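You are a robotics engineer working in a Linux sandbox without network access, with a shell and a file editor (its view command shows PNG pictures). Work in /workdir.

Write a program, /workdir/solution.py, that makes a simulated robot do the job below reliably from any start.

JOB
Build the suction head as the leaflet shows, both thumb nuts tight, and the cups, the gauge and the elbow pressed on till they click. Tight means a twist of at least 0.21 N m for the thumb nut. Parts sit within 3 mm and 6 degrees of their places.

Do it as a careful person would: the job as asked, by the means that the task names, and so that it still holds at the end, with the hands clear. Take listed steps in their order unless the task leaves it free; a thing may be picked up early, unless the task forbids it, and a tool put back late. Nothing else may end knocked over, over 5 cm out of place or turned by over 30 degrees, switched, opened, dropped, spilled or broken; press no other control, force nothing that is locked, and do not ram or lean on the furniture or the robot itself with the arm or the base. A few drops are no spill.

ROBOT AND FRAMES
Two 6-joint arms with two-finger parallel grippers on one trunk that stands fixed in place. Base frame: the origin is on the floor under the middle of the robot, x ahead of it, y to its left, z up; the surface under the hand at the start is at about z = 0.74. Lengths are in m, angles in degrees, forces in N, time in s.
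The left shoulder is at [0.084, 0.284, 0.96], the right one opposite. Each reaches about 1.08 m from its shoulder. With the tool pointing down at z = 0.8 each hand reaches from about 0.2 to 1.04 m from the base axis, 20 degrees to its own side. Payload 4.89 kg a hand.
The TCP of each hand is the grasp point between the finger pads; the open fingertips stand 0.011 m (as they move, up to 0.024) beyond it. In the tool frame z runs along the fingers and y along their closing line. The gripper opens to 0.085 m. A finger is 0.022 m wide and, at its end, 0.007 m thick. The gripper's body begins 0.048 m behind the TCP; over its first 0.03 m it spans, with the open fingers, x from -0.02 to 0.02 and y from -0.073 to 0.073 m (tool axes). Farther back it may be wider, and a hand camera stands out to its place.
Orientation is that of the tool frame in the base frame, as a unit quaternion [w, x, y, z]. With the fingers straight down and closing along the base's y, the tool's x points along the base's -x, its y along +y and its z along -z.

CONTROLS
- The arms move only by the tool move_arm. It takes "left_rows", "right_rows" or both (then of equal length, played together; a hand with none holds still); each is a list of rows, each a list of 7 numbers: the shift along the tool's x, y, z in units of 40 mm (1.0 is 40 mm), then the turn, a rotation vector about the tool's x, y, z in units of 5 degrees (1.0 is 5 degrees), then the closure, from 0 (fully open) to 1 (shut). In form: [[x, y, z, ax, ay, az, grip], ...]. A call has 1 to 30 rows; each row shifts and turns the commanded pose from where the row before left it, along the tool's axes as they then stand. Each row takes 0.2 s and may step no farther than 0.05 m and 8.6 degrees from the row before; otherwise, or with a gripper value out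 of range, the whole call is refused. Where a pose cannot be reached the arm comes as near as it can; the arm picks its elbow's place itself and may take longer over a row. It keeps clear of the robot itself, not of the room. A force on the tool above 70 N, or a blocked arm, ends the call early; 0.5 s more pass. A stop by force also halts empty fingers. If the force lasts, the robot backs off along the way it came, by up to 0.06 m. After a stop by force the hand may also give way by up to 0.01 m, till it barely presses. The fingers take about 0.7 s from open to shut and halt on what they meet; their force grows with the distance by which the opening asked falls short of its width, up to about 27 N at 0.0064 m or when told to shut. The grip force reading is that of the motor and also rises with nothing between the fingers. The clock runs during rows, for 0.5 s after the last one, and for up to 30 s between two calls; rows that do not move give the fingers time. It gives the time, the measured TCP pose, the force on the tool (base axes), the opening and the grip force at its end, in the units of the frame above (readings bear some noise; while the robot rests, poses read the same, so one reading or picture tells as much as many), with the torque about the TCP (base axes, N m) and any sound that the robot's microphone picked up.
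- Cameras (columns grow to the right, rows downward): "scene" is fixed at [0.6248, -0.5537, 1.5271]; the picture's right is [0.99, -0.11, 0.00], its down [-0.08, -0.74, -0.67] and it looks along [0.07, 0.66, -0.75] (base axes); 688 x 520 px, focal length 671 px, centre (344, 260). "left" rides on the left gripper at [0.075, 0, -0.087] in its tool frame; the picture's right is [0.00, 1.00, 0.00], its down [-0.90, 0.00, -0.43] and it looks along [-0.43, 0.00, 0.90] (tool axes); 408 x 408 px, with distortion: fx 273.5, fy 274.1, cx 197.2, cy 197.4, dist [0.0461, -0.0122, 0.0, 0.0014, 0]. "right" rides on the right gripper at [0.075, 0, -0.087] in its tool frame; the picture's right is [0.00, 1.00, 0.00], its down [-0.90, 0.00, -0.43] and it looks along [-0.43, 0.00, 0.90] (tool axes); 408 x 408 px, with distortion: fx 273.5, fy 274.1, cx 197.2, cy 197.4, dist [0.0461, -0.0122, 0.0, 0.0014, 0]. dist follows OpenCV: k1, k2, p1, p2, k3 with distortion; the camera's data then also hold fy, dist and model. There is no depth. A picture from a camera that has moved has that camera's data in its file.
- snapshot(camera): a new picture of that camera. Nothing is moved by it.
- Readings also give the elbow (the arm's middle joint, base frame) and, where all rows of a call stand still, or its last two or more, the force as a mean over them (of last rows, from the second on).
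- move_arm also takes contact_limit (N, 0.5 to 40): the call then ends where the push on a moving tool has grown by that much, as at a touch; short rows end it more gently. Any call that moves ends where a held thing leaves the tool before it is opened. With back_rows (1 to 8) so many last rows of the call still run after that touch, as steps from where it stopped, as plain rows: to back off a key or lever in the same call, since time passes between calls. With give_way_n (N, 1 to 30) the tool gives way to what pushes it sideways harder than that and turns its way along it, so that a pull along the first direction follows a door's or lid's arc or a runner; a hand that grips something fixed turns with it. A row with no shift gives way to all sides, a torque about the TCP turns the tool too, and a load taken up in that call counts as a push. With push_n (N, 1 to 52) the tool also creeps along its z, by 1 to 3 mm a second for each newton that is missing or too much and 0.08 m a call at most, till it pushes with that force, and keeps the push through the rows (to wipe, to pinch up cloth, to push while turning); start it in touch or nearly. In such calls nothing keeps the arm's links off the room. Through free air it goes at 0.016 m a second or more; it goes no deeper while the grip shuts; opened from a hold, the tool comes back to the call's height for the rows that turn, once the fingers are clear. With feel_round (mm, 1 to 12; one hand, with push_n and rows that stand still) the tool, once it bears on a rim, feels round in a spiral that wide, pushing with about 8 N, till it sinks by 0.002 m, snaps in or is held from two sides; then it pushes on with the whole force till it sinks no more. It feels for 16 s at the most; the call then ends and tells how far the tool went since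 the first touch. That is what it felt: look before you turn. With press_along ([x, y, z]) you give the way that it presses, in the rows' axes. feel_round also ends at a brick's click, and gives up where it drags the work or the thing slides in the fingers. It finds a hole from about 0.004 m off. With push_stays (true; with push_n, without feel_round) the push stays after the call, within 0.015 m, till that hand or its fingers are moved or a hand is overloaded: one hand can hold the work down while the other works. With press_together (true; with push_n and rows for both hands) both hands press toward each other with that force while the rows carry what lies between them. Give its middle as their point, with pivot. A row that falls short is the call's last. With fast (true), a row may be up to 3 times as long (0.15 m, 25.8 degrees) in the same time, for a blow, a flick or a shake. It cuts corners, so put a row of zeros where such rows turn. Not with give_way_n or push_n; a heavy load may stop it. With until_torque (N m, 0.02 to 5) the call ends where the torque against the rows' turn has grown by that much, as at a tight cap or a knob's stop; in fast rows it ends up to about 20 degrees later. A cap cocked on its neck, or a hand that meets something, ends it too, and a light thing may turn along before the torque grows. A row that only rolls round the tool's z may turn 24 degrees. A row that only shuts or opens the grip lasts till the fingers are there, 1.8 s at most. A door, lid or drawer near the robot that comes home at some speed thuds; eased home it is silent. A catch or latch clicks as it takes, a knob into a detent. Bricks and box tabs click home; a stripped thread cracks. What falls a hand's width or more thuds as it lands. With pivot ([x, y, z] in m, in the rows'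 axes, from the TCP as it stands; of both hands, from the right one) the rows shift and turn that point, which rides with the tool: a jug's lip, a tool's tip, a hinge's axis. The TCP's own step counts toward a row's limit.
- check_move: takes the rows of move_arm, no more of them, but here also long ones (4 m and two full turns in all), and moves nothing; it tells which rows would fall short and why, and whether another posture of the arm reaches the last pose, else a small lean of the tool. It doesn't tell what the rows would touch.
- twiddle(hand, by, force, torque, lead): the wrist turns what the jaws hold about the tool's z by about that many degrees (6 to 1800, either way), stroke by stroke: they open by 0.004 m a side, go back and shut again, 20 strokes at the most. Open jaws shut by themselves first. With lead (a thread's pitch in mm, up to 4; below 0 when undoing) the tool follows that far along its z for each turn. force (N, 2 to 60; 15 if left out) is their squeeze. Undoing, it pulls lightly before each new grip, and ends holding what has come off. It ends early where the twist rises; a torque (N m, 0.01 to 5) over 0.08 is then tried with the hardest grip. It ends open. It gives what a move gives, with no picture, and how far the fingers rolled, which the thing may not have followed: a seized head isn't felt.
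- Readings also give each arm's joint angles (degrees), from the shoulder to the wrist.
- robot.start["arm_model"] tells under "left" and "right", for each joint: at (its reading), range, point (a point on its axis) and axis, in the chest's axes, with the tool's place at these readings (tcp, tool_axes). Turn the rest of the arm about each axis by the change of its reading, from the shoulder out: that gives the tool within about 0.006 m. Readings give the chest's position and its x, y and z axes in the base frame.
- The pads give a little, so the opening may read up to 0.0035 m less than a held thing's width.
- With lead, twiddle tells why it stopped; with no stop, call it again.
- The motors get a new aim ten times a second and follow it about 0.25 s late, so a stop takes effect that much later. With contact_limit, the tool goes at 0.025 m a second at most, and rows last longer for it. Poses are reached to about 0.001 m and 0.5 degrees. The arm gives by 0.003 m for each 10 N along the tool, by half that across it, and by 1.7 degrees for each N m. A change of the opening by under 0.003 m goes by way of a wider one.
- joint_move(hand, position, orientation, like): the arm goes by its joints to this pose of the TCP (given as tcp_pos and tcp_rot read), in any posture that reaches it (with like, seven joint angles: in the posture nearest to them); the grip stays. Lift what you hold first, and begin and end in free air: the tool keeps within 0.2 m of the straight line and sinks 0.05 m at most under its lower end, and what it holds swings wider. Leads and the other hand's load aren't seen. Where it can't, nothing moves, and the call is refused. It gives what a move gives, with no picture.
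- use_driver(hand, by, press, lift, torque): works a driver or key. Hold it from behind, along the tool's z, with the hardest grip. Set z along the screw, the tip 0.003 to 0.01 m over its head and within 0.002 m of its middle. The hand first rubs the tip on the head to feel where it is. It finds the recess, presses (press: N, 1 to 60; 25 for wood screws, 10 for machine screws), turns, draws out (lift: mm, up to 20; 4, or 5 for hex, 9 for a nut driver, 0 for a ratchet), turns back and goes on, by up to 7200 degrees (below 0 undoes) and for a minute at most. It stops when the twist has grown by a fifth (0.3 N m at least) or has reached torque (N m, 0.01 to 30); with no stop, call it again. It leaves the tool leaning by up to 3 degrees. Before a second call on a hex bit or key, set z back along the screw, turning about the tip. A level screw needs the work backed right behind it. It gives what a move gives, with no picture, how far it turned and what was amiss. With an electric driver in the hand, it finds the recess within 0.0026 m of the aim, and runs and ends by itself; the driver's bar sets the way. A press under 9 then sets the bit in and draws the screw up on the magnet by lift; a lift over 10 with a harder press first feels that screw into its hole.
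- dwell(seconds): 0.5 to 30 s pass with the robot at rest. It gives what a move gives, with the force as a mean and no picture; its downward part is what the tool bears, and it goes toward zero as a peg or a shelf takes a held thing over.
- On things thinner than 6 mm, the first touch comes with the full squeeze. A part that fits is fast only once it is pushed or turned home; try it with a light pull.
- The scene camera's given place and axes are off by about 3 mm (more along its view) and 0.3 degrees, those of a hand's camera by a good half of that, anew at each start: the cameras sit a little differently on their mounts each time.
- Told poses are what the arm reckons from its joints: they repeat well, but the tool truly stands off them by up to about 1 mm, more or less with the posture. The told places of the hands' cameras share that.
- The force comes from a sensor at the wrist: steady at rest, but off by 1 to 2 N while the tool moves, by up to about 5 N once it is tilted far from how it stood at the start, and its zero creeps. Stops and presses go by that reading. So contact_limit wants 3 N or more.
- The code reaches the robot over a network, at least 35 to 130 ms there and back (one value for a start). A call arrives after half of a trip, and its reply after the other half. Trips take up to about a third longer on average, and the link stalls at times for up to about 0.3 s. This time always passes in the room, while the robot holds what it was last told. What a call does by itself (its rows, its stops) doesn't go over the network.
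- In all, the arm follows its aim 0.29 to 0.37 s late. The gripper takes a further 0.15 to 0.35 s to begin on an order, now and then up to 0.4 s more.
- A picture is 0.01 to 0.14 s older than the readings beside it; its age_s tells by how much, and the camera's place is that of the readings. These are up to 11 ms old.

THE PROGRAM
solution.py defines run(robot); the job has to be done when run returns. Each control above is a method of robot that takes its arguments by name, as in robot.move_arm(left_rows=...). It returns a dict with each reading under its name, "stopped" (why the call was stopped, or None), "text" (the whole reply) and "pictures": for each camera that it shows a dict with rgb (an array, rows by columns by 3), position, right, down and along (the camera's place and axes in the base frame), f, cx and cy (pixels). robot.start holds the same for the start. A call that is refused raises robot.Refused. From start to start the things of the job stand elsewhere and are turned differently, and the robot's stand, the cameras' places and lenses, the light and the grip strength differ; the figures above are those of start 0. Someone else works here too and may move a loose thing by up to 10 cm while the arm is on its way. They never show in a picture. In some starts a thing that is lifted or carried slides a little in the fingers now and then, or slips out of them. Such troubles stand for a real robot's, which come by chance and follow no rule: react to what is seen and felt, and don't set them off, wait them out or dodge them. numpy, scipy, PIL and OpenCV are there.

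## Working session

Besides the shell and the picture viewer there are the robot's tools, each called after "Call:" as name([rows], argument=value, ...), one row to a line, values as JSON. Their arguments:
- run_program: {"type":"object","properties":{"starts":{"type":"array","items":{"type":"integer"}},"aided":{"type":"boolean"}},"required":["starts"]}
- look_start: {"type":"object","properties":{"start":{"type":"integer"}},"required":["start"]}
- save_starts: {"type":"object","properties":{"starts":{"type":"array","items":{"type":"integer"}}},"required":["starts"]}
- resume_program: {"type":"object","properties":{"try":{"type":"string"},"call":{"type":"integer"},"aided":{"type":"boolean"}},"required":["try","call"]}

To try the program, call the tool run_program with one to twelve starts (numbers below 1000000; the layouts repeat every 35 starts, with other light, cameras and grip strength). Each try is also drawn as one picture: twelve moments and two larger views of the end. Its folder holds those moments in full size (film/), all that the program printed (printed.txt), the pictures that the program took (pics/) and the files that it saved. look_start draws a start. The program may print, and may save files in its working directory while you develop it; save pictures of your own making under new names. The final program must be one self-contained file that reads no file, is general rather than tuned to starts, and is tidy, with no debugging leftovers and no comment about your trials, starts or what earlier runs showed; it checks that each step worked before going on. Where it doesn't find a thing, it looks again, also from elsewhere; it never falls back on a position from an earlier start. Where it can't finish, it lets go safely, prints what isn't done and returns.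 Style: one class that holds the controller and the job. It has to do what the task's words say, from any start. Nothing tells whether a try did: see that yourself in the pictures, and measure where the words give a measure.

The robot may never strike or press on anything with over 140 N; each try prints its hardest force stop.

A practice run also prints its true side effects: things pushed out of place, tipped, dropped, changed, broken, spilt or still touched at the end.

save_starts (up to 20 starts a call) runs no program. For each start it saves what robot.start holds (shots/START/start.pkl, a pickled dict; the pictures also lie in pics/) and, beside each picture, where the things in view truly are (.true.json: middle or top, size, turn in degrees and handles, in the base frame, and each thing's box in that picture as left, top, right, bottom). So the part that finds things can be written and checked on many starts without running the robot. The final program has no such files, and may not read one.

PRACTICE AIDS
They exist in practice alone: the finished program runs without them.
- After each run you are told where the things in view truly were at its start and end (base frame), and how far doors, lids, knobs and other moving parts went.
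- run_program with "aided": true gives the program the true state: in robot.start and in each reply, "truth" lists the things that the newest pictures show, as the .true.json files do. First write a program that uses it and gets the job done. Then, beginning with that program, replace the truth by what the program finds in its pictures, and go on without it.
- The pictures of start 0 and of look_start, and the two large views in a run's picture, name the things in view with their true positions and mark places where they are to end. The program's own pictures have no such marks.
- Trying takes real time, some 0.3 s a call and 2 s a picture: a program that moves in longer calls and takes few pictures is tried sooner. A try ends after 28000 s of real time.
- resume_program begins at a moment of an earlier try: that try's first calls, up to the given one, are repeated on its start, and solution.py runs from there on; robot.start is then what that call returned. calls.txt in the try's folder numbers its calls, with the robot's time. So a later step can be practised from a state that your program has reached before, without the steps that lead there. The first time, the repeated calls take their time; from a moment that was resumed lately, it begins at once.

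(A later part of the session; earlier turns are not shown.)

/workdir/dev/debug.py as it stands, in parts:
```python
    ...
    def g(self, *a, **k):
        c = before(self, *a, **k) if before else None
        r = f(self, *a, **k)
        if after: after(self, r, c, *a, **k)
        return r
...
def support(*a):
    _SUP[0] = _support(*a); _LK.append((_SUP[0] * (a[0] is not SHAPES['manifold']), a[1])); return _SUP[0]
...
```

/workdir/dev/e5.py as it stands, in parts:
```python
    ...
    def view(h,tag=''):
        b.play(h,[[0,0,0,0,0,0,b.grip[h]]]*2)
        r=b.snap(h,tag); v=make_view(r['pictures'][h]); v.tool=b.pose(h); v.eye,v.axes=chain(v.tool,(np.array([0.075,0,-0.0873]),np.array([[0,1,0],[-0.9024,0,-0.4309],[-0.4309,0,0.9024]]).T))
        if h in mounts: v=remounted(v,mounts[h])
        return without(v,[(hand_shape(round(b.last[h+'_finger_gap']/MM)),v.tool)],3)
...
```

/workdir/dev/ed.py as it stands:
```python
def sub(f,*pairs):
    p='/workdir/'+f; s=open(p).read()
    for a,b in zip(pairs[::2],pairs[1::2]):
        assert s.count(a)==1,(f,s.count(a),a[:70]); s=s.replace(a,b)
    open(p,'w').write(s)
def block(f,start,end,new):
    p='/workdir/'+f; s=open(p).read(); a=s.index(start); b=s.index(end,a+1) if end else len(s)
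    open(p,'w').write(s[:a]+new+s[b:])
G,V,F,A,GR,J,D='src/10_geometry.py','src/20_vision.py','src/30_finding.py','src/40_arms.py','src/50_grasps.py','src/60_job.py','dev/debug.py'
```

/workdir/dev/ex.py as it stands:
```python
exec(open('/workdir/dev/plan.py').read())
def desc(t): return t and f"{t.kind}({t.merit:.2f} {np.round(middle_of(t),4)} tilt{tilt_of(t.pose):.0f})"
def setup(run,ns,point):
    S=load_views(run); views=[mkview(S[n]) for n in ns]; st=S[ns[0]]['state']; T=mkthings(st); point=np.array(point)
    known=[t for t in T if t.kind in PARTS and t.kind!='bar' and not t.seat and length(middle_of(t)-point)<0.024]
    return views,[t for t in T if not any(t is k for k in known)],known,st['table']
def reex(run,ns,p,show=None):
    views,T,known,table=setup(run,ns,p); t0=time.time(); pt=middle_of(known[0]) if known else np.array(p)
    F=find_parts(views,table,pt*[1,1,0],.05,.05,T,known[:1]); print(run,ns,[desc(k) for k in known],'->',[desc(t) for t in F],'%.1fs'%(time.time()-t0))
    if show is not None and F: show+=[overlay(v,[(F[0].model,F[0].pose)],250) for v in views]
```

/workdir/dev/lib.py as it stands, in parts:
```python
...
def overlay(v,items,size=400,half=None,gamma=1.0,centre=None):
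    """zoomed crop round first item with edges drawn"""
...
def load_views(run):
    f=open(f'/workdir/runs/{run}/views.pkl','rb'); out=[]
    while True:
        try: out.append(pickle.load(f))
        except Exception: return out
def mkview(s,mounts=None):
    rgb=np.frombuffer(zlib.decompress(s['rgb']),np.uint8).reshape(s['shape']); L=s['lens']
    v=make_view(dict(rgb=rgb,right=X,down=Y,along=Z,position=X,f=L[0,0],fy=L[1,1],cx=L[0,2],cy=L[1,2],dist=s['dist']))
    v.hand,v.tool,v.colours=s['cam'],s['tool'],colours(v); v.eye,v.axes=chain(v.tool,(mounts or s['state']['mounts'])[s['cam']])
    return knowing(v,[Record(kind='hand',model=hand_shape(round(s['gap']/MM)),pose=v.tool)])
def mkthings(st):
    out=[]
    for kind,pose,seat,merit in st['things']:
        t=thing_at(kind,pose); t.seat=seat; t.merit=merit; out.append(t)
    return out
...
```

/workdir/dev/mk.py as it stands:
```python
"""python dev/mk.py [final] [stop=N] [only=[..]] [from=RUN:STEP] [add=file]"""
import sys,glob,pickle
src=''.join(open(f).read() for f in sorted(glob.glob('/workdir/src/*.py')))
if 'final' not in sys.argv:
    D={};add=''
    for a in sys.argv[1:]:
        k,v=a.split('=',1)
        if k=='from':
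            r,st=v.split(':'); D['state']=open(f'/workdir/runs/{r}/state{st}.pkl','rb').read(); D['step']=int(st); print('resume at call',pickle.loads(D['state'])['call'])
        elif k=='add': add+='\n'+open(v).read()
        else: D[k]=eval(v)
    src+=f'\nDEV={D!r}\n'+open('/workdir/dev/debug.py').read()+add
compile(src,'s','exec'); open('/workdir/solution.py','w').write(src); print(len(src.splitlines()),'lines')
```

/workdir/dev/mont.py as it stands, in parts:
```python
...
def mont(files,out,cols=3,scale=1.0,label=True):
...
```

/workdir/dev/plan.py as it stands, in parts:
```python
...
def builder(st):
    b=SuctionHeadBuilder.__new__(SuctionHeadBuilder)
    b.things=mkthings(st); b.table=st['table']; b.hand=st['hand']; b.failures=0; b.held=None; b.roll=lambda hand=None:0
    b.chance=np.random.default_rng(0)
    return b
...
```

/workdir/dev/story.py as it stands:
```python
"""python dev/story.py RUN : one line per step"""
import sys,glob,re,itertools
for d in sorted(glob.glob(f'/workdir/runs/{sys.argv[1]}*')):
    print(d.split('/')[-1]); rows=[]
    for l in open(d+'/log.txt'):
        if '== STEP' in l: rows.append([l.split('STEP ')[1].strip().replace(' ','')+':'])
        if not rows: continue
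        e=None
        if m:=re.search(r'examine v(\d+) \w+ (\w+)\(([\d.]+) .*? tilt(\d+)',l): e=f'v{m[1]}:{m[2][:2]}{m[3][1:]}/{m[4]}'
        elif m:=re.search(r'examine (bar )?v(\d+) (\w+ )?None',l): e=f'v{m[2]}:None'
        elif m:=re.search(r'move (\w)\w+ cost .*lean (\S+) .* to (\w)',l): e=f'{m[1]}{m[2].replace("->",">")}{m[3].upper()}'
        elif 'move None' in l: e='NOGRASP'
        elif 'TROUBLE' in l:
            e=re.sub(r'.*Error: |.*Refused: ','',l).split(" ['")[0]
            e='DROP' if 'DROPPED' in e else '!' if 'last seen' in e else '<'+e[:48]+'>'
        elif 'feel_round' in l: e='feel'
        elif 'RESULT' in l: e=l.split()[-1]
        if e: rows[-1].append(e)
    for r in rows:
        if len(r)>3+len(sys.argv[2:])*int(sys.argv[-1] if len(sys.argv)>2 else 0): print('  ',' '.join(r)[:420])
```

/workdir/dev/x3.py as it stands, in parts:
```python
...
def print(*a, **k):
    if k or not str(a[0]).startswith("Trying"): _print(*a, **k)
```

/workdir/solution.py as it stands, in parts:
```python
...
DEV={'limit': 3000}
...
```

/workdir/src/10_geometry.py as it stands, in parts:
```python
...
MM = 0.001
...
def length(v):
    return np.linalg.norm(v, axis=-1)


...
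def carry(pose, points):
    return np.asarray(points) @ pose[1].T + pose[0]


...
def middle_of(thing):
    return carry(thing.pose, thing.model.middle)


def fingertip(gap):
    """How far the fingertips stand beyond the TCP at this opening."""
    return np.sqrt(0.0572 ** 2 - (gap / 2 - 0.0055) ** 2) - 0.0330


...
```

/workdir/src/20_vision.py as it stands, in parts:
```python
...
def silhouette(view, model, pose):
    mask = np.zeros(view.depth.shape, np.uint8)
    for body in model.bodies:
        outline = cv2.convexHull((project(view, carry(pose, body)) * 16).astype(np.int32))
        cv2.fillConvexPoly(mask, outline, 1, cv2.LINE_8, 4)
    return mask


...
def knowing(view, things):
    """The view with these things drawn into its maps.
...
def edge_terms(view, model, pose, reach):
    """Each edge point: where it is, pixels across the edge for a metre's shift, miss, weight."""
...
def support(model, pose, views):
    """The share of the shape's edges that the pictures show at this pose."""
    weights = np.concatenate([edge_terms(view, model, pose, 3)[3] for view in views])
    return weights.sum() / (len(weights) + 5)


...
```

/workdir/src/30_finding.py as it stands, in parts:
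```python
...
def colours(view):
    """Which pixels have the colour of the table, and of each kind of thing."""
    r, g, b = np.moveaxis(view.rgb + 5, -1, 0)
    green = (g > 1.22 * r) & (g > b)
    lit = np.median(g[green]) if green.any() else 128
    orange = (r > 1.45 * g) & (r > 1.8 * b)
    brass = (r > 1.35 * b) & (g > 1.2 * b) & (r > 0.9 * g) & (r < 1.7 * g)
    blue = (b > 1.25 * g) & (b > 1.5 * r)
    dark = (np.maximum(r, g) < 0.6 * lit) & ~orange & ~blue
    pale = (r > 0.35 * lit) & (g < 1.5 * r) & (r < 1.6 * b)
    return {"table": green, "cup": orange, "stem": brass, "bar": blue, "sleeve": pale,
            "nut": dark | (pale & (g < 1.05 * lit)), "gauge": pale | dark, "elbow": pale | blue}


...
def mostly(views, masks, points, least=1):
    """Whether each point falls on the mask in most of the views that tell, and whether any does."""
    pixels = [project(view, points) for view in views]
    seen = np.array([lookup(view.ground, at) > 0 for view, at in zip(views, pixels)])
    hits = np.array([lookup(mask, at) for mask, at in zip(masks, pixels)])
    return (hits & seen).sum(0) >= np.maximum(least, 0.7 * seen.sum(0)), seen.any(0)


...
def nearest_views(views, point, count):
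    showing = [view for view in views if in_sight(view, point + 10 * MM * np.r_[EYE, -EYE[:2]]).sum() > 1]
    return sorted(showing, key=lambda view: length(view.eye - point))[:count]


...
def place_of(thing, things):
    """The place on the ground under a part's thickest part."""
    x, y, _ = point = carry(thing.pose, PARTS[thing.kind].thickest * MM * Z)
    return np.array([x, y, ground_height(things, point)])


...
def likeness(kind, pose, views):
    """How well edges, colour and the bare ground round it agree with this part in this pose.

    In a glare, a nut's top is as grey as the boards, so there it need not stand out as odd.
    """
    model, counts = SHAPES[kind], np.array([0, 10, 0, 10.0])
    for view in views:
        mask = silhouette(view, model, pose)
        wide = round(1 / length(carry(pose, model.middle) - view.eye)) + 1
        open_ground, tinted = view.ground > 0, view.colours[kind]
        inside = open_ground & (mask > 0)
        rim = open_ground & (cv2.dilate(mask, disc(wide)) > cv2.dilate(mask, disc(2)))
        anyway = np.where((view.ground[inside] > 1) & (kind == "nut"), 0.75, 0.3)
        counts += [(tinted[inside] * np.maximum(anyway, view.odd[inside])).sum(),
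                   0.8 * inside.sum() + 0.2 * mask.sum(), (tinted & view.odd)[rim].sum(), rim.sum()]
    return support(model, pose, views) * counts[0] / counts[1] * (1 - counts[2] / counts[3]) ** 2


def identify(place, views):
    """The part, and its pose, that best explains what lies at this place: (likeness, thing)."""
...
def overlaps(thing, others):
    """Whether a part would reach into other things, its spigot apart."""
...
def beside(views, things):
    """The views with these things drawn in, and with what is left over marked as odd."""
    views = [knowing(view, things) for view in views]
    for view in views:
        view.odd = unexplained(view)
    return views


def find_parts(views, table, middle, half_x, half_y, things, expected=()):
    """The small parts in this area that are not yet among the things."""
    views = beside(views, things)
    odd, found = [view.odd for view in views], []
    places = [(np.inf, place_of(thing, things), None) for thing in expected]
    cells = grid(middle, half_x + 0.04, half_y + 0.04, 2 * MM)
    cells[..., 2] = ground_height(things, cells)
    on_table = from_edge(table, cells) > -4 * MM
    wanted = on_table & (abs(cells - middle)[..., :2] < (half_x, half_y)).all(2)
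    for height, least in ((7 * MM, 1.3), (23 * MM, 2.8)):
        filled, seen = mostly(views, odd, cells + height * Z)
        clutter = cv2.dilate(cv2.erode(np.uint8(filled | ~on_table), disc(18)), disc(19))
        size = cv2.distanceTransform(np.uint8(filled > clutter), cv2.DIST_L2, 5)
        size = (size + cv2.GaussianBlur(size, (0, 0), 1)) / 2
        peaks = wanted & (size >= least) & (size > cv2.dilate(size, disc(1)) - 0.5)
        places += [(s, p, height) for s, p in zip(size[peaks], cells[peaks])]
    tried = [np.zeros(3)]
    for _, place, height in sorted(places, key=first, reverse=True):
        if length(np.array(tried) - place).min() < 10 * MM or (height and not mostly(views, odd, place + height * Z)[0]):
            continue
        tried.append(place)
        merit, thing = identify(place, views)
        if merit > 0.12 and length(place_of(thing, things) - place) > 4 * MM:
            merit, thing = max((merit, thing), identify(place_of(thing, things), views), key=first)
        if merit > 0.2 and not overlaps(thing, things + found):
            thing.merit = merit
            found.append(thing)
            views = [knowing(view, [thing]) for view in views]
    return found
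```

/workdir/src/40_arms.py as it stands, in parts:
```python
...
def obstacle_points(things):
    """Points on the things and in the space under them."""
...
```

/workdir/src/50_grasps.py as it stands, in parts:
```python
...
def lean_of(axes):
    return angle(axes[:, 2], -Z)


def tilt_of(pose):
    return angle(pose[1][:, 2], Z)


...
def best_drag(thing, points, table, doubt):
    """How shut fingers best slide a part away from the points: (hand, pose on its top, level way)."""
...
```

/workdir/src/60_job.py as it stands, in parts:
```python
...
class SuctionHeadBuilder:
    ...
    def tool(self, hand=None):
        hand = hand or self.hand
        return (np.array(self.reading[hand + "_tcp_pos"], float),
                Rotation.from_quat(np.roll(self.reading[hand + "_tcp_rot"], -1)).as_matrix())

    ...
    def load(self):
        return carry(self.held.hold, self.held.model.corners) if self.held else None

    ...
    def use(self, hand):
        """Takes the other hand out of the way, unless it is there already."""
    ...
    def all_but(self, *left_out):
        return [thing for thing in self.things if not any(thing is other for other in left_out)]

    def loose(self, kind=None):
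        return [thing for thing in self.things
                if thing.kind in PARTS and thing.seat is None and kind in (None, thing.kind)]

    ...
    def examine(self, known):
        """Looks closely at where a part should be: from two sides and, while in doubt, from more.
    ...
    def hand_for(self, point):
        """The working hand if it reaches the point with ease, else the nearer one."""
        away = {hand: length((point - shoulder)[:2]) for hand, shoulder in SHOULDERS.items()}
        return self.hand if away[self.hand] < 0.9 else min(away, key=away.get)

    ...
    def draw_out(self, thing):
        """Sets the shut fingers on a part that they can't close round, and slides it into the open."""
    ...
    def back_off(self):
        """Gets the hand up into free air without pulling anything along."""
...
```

```bash
cd /workdir && python - <<'E'
exec(open('/workdir/dev/ed.py').read())
sub('dev/mk.py',"""            r,st=v.split(':'); D['state']=open(f'/workdir/runs/{r}/state{st}.pkl','rb').read(); D['step']=int(st); print""","""            r,st=v.split(':')
            if st[0]=='v':
                f=open(f'/workdir/runs/{r}/views.pkl','rb'); D['state']=pickle.dumps([pickle.load(f) for _ in range(int(st[1:])+1)][-1]['state']); D.setdefault('step',0)
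            else: D['state']=open(f'/workdir/runs/{r}/state{st}.pkl','rb').read(); D['step']=int(st)
            print""")
E
cat > dev/x4.py <<'E'
def experiment(b):
    for kind in DEV["kinds"]:
        try:
            known = max(b.loose(kind), key=lambda t: tilt_of(t.pose)); b.use(b.hand_for(middle_of(known)))
            t = b.examine(known); p0, t0 = middle_of(t), tilt_of(t.pose)
            b.draw_out(t); aim = (middle_of(t) - p0) / 0.7; u = b.examine(t)
            print(kind, round(t0), "aim", (aim / MM).round(), "went", u and (((middle_of(u) - p0) / MM).round(), round(tilt_of(u.pose))))
        except (RuntimeError, b.robot.Refused) as e:
            print(kind, e); b.back_off()
E
python dev/mk.py add=dev/x4.py from=019_start39:v37 'kinds=["stem","elbow","gauge","nut","cup","sleeve"]'
```

```text
resume at call 75
1796 lines
```

Call:
resume_program(try="019_start39", call=75)

```text
start 39: the program ran to its end; ended at 350 s after 88 calls; force stops 0; side effects: none; picture: runs/020_start39/film.png
truly, at the start (base frame, m): vacuum manifold middle [0.821, -0.065, 0.774], turned -75.0 degrees; brass stem middle [0.826, 0.212, 0.783], turned -76.0 degrees; nylon sleeve middle [0.942, -0.431, 0.752], turned 148.0 degrees; brass stem middle [0.841, 0.154, 0.783], turned -76.0 degrees; nylon sleeve middle [0.688, -0.054, 0.752], turned 47.0 degrees; brass stem middle [0.884, 0.227, 0.783], turned -76.0 degrees; nylon sleeve middle [0.633, -0.118, 0.752], turned -50.0 degrees; brass stem middle [0.899, 0.169, 0.783], turned -76.0 degrees; nylon sleeve middle [0.677, -0.256, 0.752], turned -139.0 degrees; clamp bar middle [0.971, -0.126, 0.757], turned -90.0 degrees; suction cup middle [0.727, -0.552, 0.752], turned -111.0 degrees;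 suction cup middle [0.666, -0.355, 0.752], turned -39.0 degrees; suction cup middle [0.843, -0.251, 0.752], turned 101.0 degrees; suction cup middle [1.035, -0.343, 0.752], turned -90.0 degrees; thumb nut middle [0.831, -0.347, 0.755], turned 13.0 degrees; thumb nut middle [0.787, -0.429, 0.755], turned 41.0 degrees
truly, at the end (base frame, m): vacuum manifold middle [0.821, -0.065, 0.774], turned -75.0 degrees; brass stem middle [0.826, 0.212, 0.783], turned -76.0 degrees; nylon sleeve middle [0.942, -0.431, 0.752], turned 148.0 degrees; brass stem middle [0.826, 0.086, 0.746], turned -75.0 degrees; nylon sleeve middle [0.688, -0.054, 0.752], turned 47.0 degrees; brass stem middle [0.884, 0.227, 0.783], turned -76.0 degrees; nylon sleeve middle [0.633, -0.118, 0.752], turned -50.0 degrees; brass stem middle [0.899, 0.169, 0.783], turned -76.0 degrees; nylon sleeve middle [0.677, -0.256, 0.752], turned -139.0 degrees; clamp bar middle [0.971, -0.126, 0.757], turned -90.0 degrees; suction cup middle [0.727, -0.552, 0.752], turned -111.0 degrees; suction cup middle [0.667, -0.371, 0.752], turned -12.0 degrees; suction cup middle [0.843, -0.251, 0.752], turned 101.0 degrees; suction cup middle [1.035, -0.343, 0.752], turned -90.0 degrees; thumb nut middle [0.802, -0.348, 0.755], turned 14.0 degrees; thumb nut middle [0.787, -0.429, 0.755], turned 41.0 degrees
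stem 95 aim [ 15. -26.   0.] went (array([  5., -22.,   0.]), 95)
elbow 90 aim [-5. 30.  0.] went (array([0., 2., 0.]), 90)
gauge 0 aim [30.  0.  0.] went (array([15.,  0., -6.]), 55)
nut 0 aim [-30.   0.   0.] went (array([-29.,  -1.,   0.]), 0)
cup 0 aim [ -5. -30.   0.] went (array([  1., -16.,  -1.]), 75)
sleeve 90 aim [ 5. 30.  0.] went (array([0., 1., 0.]), 90)
```

```bash
cd /workdir && grep -v refit runs/020_start39/log.txt | cut -c1-200; OMP_NUM_THREADS=1 python - <<'E'
exec(open('/workdir/dev/ex.py').read())
b=builder(load_views('019_start39')[38]['state']); t=b.loose('elbow')[0]; pts=obstacle_points(b.all_but(t)); h,tool,way=best_drag(t,pts,b.table,0)
c=carry(t.pose,t.model.cloud); print(desc(t),h,lean_of(tool[1]),tool[1][2].round(2),c[c[:,2]>c[:,2].max()-1.5*MM].mean(0),carry(tool,fingertip(0)*Z))
E
```

```text
[86 t183 r70]  examine v4 left stem(0.34 [0.8207 0.1074 0.7463] tilt95) [-1.3 -0.6 -0. ] new: []
[89 t196 r76]    play {'push_n': 4} went [ 15.5 -25.5  -2.3] F [-0.8, -0.4, -0.5] M 0.02  []
[96 t207 r91]  examine v7 left stem(0.41 [0.8252 0.0859 0.7463] tilt95) [-6.  -3.4  0. ] new: []
[100 t218 r96]  examine v9 left elbow(0.47 [0.9653 0.0719 0.7471] tilt90) [-0.9 -0.3  0. ] new: []
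[103 t228 r101]    play {'push_n': 4} went [-5.7 31.  -4.4] F [-0.8, -0.5, 0.5] M 0.03  []
[112 t248 r124]  examine v13 left elbow(0.30 [0.9655 0.0741 0.7471] tilt90) [  3.8 -18.5   0. ] new: ['sleeve(0.22 [0.9614 0.0675 0.748 ] tilt90)']
[116 t258 r129]  examine v15 left gauge(0.53 [0.6755 0.1702 0.7598] tilt0) [-0.2 -0.4  0. ] new: []
[119 t270 r134]    play {'push_n': 4} went [29.2  0.7 -2.8] F [0.1, -1.2, 1.7] M 0.04  []
[124 t274 r138]  examine v17 left gauge(0.53 [0.6909 0.1703 0.7534] tilt55) [-5.6  0.  -6.3] new: []
[130 t285 r143]  examine v19 right nut(0.47 [ 0.8303 -0.3469  0.7555] tilt0) [-0.4 -0.3  0. ] new: []
[133 t296 r151]    play {'push_n': 4} went [-30.1  -0.2  -0.1] F [1.0, -0.9, 5.8] M 0.0  []
[138 t301 r156]  examine v21 right nut(0.49 [ 0.8013 -0.3478  0.7555] tilt0) [-8.  -0.9  0. ] new: []
[142 t306 r159]  examine v23 right cup(0.73 [ 0.6657 -0.3548  0.752 ] tilt0) [-0.3 -0.   0. ] new: []
[145 t315 r163]    play {'push_n': 4} went [ -4.9 -29.9  -2.3] F [0.3, -0.4, 0.9] M -0.01  []
[150 t320 r167]  examine v25 right cup(0.60 [ 0.6667 -0.3711  0.7514] tilt75) [ 4.6  4.3 -0.5] new: []
[155 t332 r173]  examine v27 left elbow(0.55 [0.9654 0.0739 0.7471] tilt90) [ 4.   6.3 -0.9] new: []
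[158 t343 r178]    play {'push_n': 4} went [ 5.6 29.2 -2.3] F [-1.4, -0.7, -0.1] M 0.04  []
[163 t349 r183]  examine v29 left elbow(0.55 [0.9656 0.0747 0.7471] tilt90) [ -3.4 -19.9   0. ] new: []
[163 t349 r183] END
elbow(0.34 [0.9662 0.0722 0.7471] tilt90) left 14.999999999999996 [ 0.04 -0.26 -0.97] [0.9617 0.0647 0.7539] [0.9665 0.0602 0.7555]
```

```bash
cd /workdir && python - <<'E'
exec(open('/workdir/dev/ed.py').read())
block(F,'    tried = [np.zeros(3)]',None,'''    tried, doubtful = [np.zeros(3)], []

    def accept(merit, thing):
        if not overlaps(thing, things + found):
            thing.merit = merit
            found.append(thing)
            views[:] = [knowing(view, [thing]) for view in views]

    for _, place, height in sorted(places, key=first, reverse=True):
        explained = height and not mostly(views, odd, place + height * Z)[0]
        if explained or length(np.array(tried) - place).min() < 10 * MM:
            continue
        tried.append(place)
        merit, thing = identify(place, views)
        if merit > 0.12 and length(place_of(thing, things) - place) > 4 * MM:
            merit, thing = max((merit, thing), identify(place_of(thing, things), views), key=first)
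        if merit > 0.42:
            accept(merit, thing)
        elif merit > 0.2:
            doubtful.append((merit, thing))
    for merit, thing in sorted(doubtful, key=first, reverse=True):
        if likeness(thing.kind, thing.pose, nearest_views(views, middle_of(thing), 4)) > 0.18:
            accept(merit, thing)
    return found
''')
sub(V,'np.concatenate([edge_terms(view, model, pose, 3)[3] for view in views])','np.concatenate([[]] + [edge_terms(view, model, pose, 3)[3] for view in views])')
E
OMP_NUM_THREADS=1 python - <<'E'
exec(open('/workdir/dev/ex.py').read())
reex('020_start39',[9,10,11,12],(0.9617,0.0926,0.747))
I=[]
for run,n,kind in (('019_start7',97,'elbow'),('019_start44',123,'gauge'),('019_start11',38,'stem'),('019_start44',49,'stem'),('019_start41',133,'sleeve')):
    S=load_views(run); T=mkthings(S[n]['state']); t=min([t for t in T if t.kind==kind],key=lambda t:length(middle_of(t)-S[n]['tool'][0])); O=[o for o in T if o is not t]
    vs=beside([mkview(S[k]) for k in range(n-4,n)],O); m,q=t.model,t.pose; out=[]
    for v in vs:
        s=(silhouette(v,m,q)>0); g=s&(v.ground>0); out.append('s%.2f l%.2f t%.2f o%.2f g%.2f'%(support(m,q,[v]),likeness(kind,q,[v]),v.colours[kind][g].mean(),v.odd[g].mean(),g.sum()/s.sum()))
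    print(desc(t),' | '.join(out[:3]))
    for v in vs[1:2]:
        I.append(overlay(v,[(m,q)],250)); w=Record(**{**vars(v),'rgb':np.dstack([v.odd*255.,v.colours[kind]*128.,(v.ground==0)*255.]).astype(np.float32)}); I.append(overlay(w,[(m,q)],250))
mont(I[::2]+I[1::2],'v/a.png',5,1,['']*len(I))
E
```

```text
020_start39 [9, 10, 11, 12] ['elbow(0.47 [0.9617 0.0926 0.7471] tilt90)'] -> ['elbow(0.53 [0.9656 0.0742 0.7471] tilt90)'] 5.0s
elbow(0.29 [0.7025 0.2552 0.7635] tilt0) s0.59 l0.35 t1.00 o0.98 g1.00 | s0.43 l0.26 t1.00 o0.80 g1.00 | s0.41 l0.21 t0.98 o0.67 g1.00
gauge(0.29 [0.7925 0.1154 0.7662] tilt3) s0.48 l0.25 t1.00 o0.99 g1.00 | s0.52 l0.26 t1.00 o0.97 g0.94 | s0.63 l0.32 t1.00 o0.97 g0.95
stem(0.27 [0.6811 0.1356 0.777 ] tilt0) s0.70 l0.68 t0.98 o1.00 g1.00 | s0.61 l0.26 t0.42 o0.88 g1.00 | s0.63 l0.20 t0.32 o0.85 g1.00
stem(0.27 [ 0.6892 -0.0705  0.7463] tilt95) s0.51 l0.31 t0.61 o0.93 g1.00 | s0.44 l0.21 t0.48 o0.92 g1.00 | s0.58 l0.29 t0.50 o0.90 g1.00
sleeve(0.30 [ 0.6869 -0.0115  0.772 ] tilt0) s0.45 l0.19 t1.00 o0.19 g0.89 | s0.63 l0.26 t0.93 o0.73 g0.81 | s0.66 l0.40 t0.96 o0.72 g0.86
```

View /workdir/v/a.png

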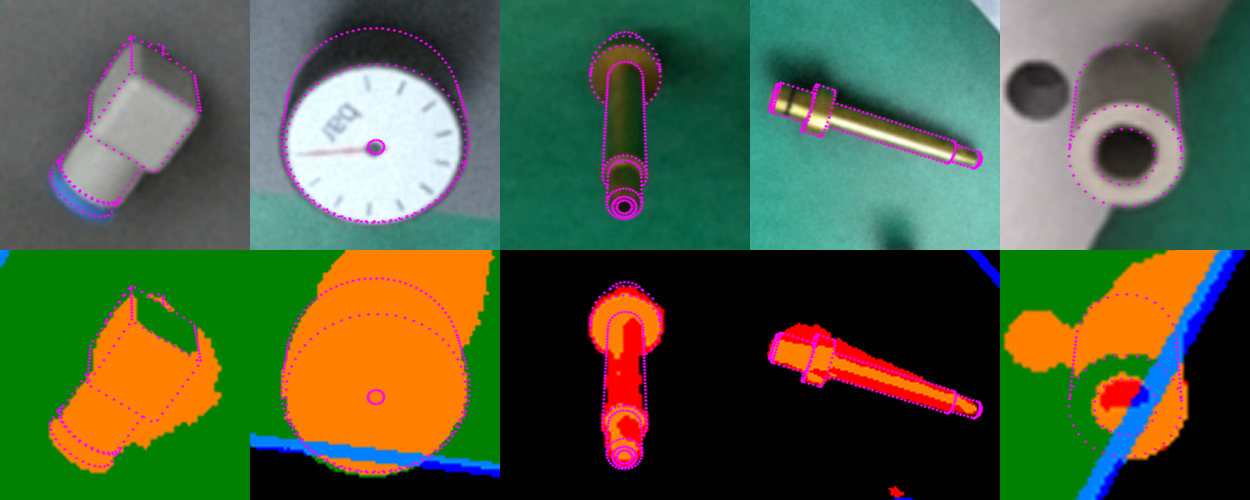

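```bash
cd /workdir && python - <<'E'
exec(open('/workdir/dev/ed.py').read())
sub(F,'brass = (r > 1.35 * b) & (g > 1.2 * b) & (r > 0.9 * g) & (r < 1.7 * g)','brass = (((r > 1.35 * b) & (g > 1.2 * b)) | ((r > b) & (g > 1.45 * b))) & (r < 1.7 * g)',
'''        counts += [(tinted[inside] * np.maximum(anyway, view.odd[inside])).sum(),
                   0.8 * inside.sum() + 0.2 * mask.sum(), (tinted & view.odd)[rim].sum(), rim.sum()]''',
'''        spill = (tinted & view.odd)[rim] * np.where(view.ground[rim] > 1, 0.5, 1)
        counts += [(tinted[inside] * np.maximum(anyway, view.odd[inside])).sum(),
                   0.8 * inside.sum() + 0.2 * mask.sum(), spill.sum(), rim.sum()]''',
"In a glare, a nut's top is as grey as the boards, so there it need not stand out as odd.","On the grey boards, shadows look odd too, and in a glare a nut's top does not.")
E
OMP_NUM_THREADS=1 python - <<'E'
exec(open('/workdir/dev/ex.py').read())
reex('019_start11',range(34,38),(0.6811,0.1356,0.777))
reex('019_start44',range(45,49),(0.6892,-0.0705,0.7463))
reex('019_start44',range(119,123),(0.7925,0.1154,0.7662))
reex('019_start7',range(93,97),(0.7025,0.2552,0.7635))
reex('018_start44',[100,101],(0.79,-0.309,0.755))
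reex('018_start39',[18,19],(0.841,0.154,0.783))
E
python dev/mk.py
```

```text
019_start11 range(34, 38) ['stem(0.25 [0.6808 0.1356 0.777 ] tilt0)'] -> ['stem(0.47 [0.6811 0.1356 0.777 ] tilt0)'] 2.6s
019_start44 range(45, 49) ['stem(1.00 [ 0.6896 -0.0704  0.7463] tilt95)'] -> ['stem(0.37 [ 0.6892 -0.0705  0.7463] tilt95)'] 23.5s
019_start44 range(119, 123) ['gauge(1.00 [0.7917 0.1134 0.7673] tilt0)'] -> ['gauge(0.39 [0.7929 0.1151 0.7662] tilt0)'] 12.8s
019_start7 range(93, 97) ['elbow(1.00 [0.7024 0.2554 0.7655] tilt0)'] -> ['elbow(0.37 [0.7025 0.2548 0.7635] tilt0)'] 11.5s
018_start44 [100, 101] ['nut(0.56 [ 0.7904 -0.3101  0.7555] tilt0)'] -> ['nut(0.35 [ 0.7901 -0.3096  0.7555] tilt0)'] 2.5s
018_start39 [18, 19] ['stem(0.42 [0.8405 0.1544 0.783 ] tilt0)'] -> ['stem(0.55 [0.8406 0.1545 0.783 ] tilt0)'] 1.4s
1798 lines
```

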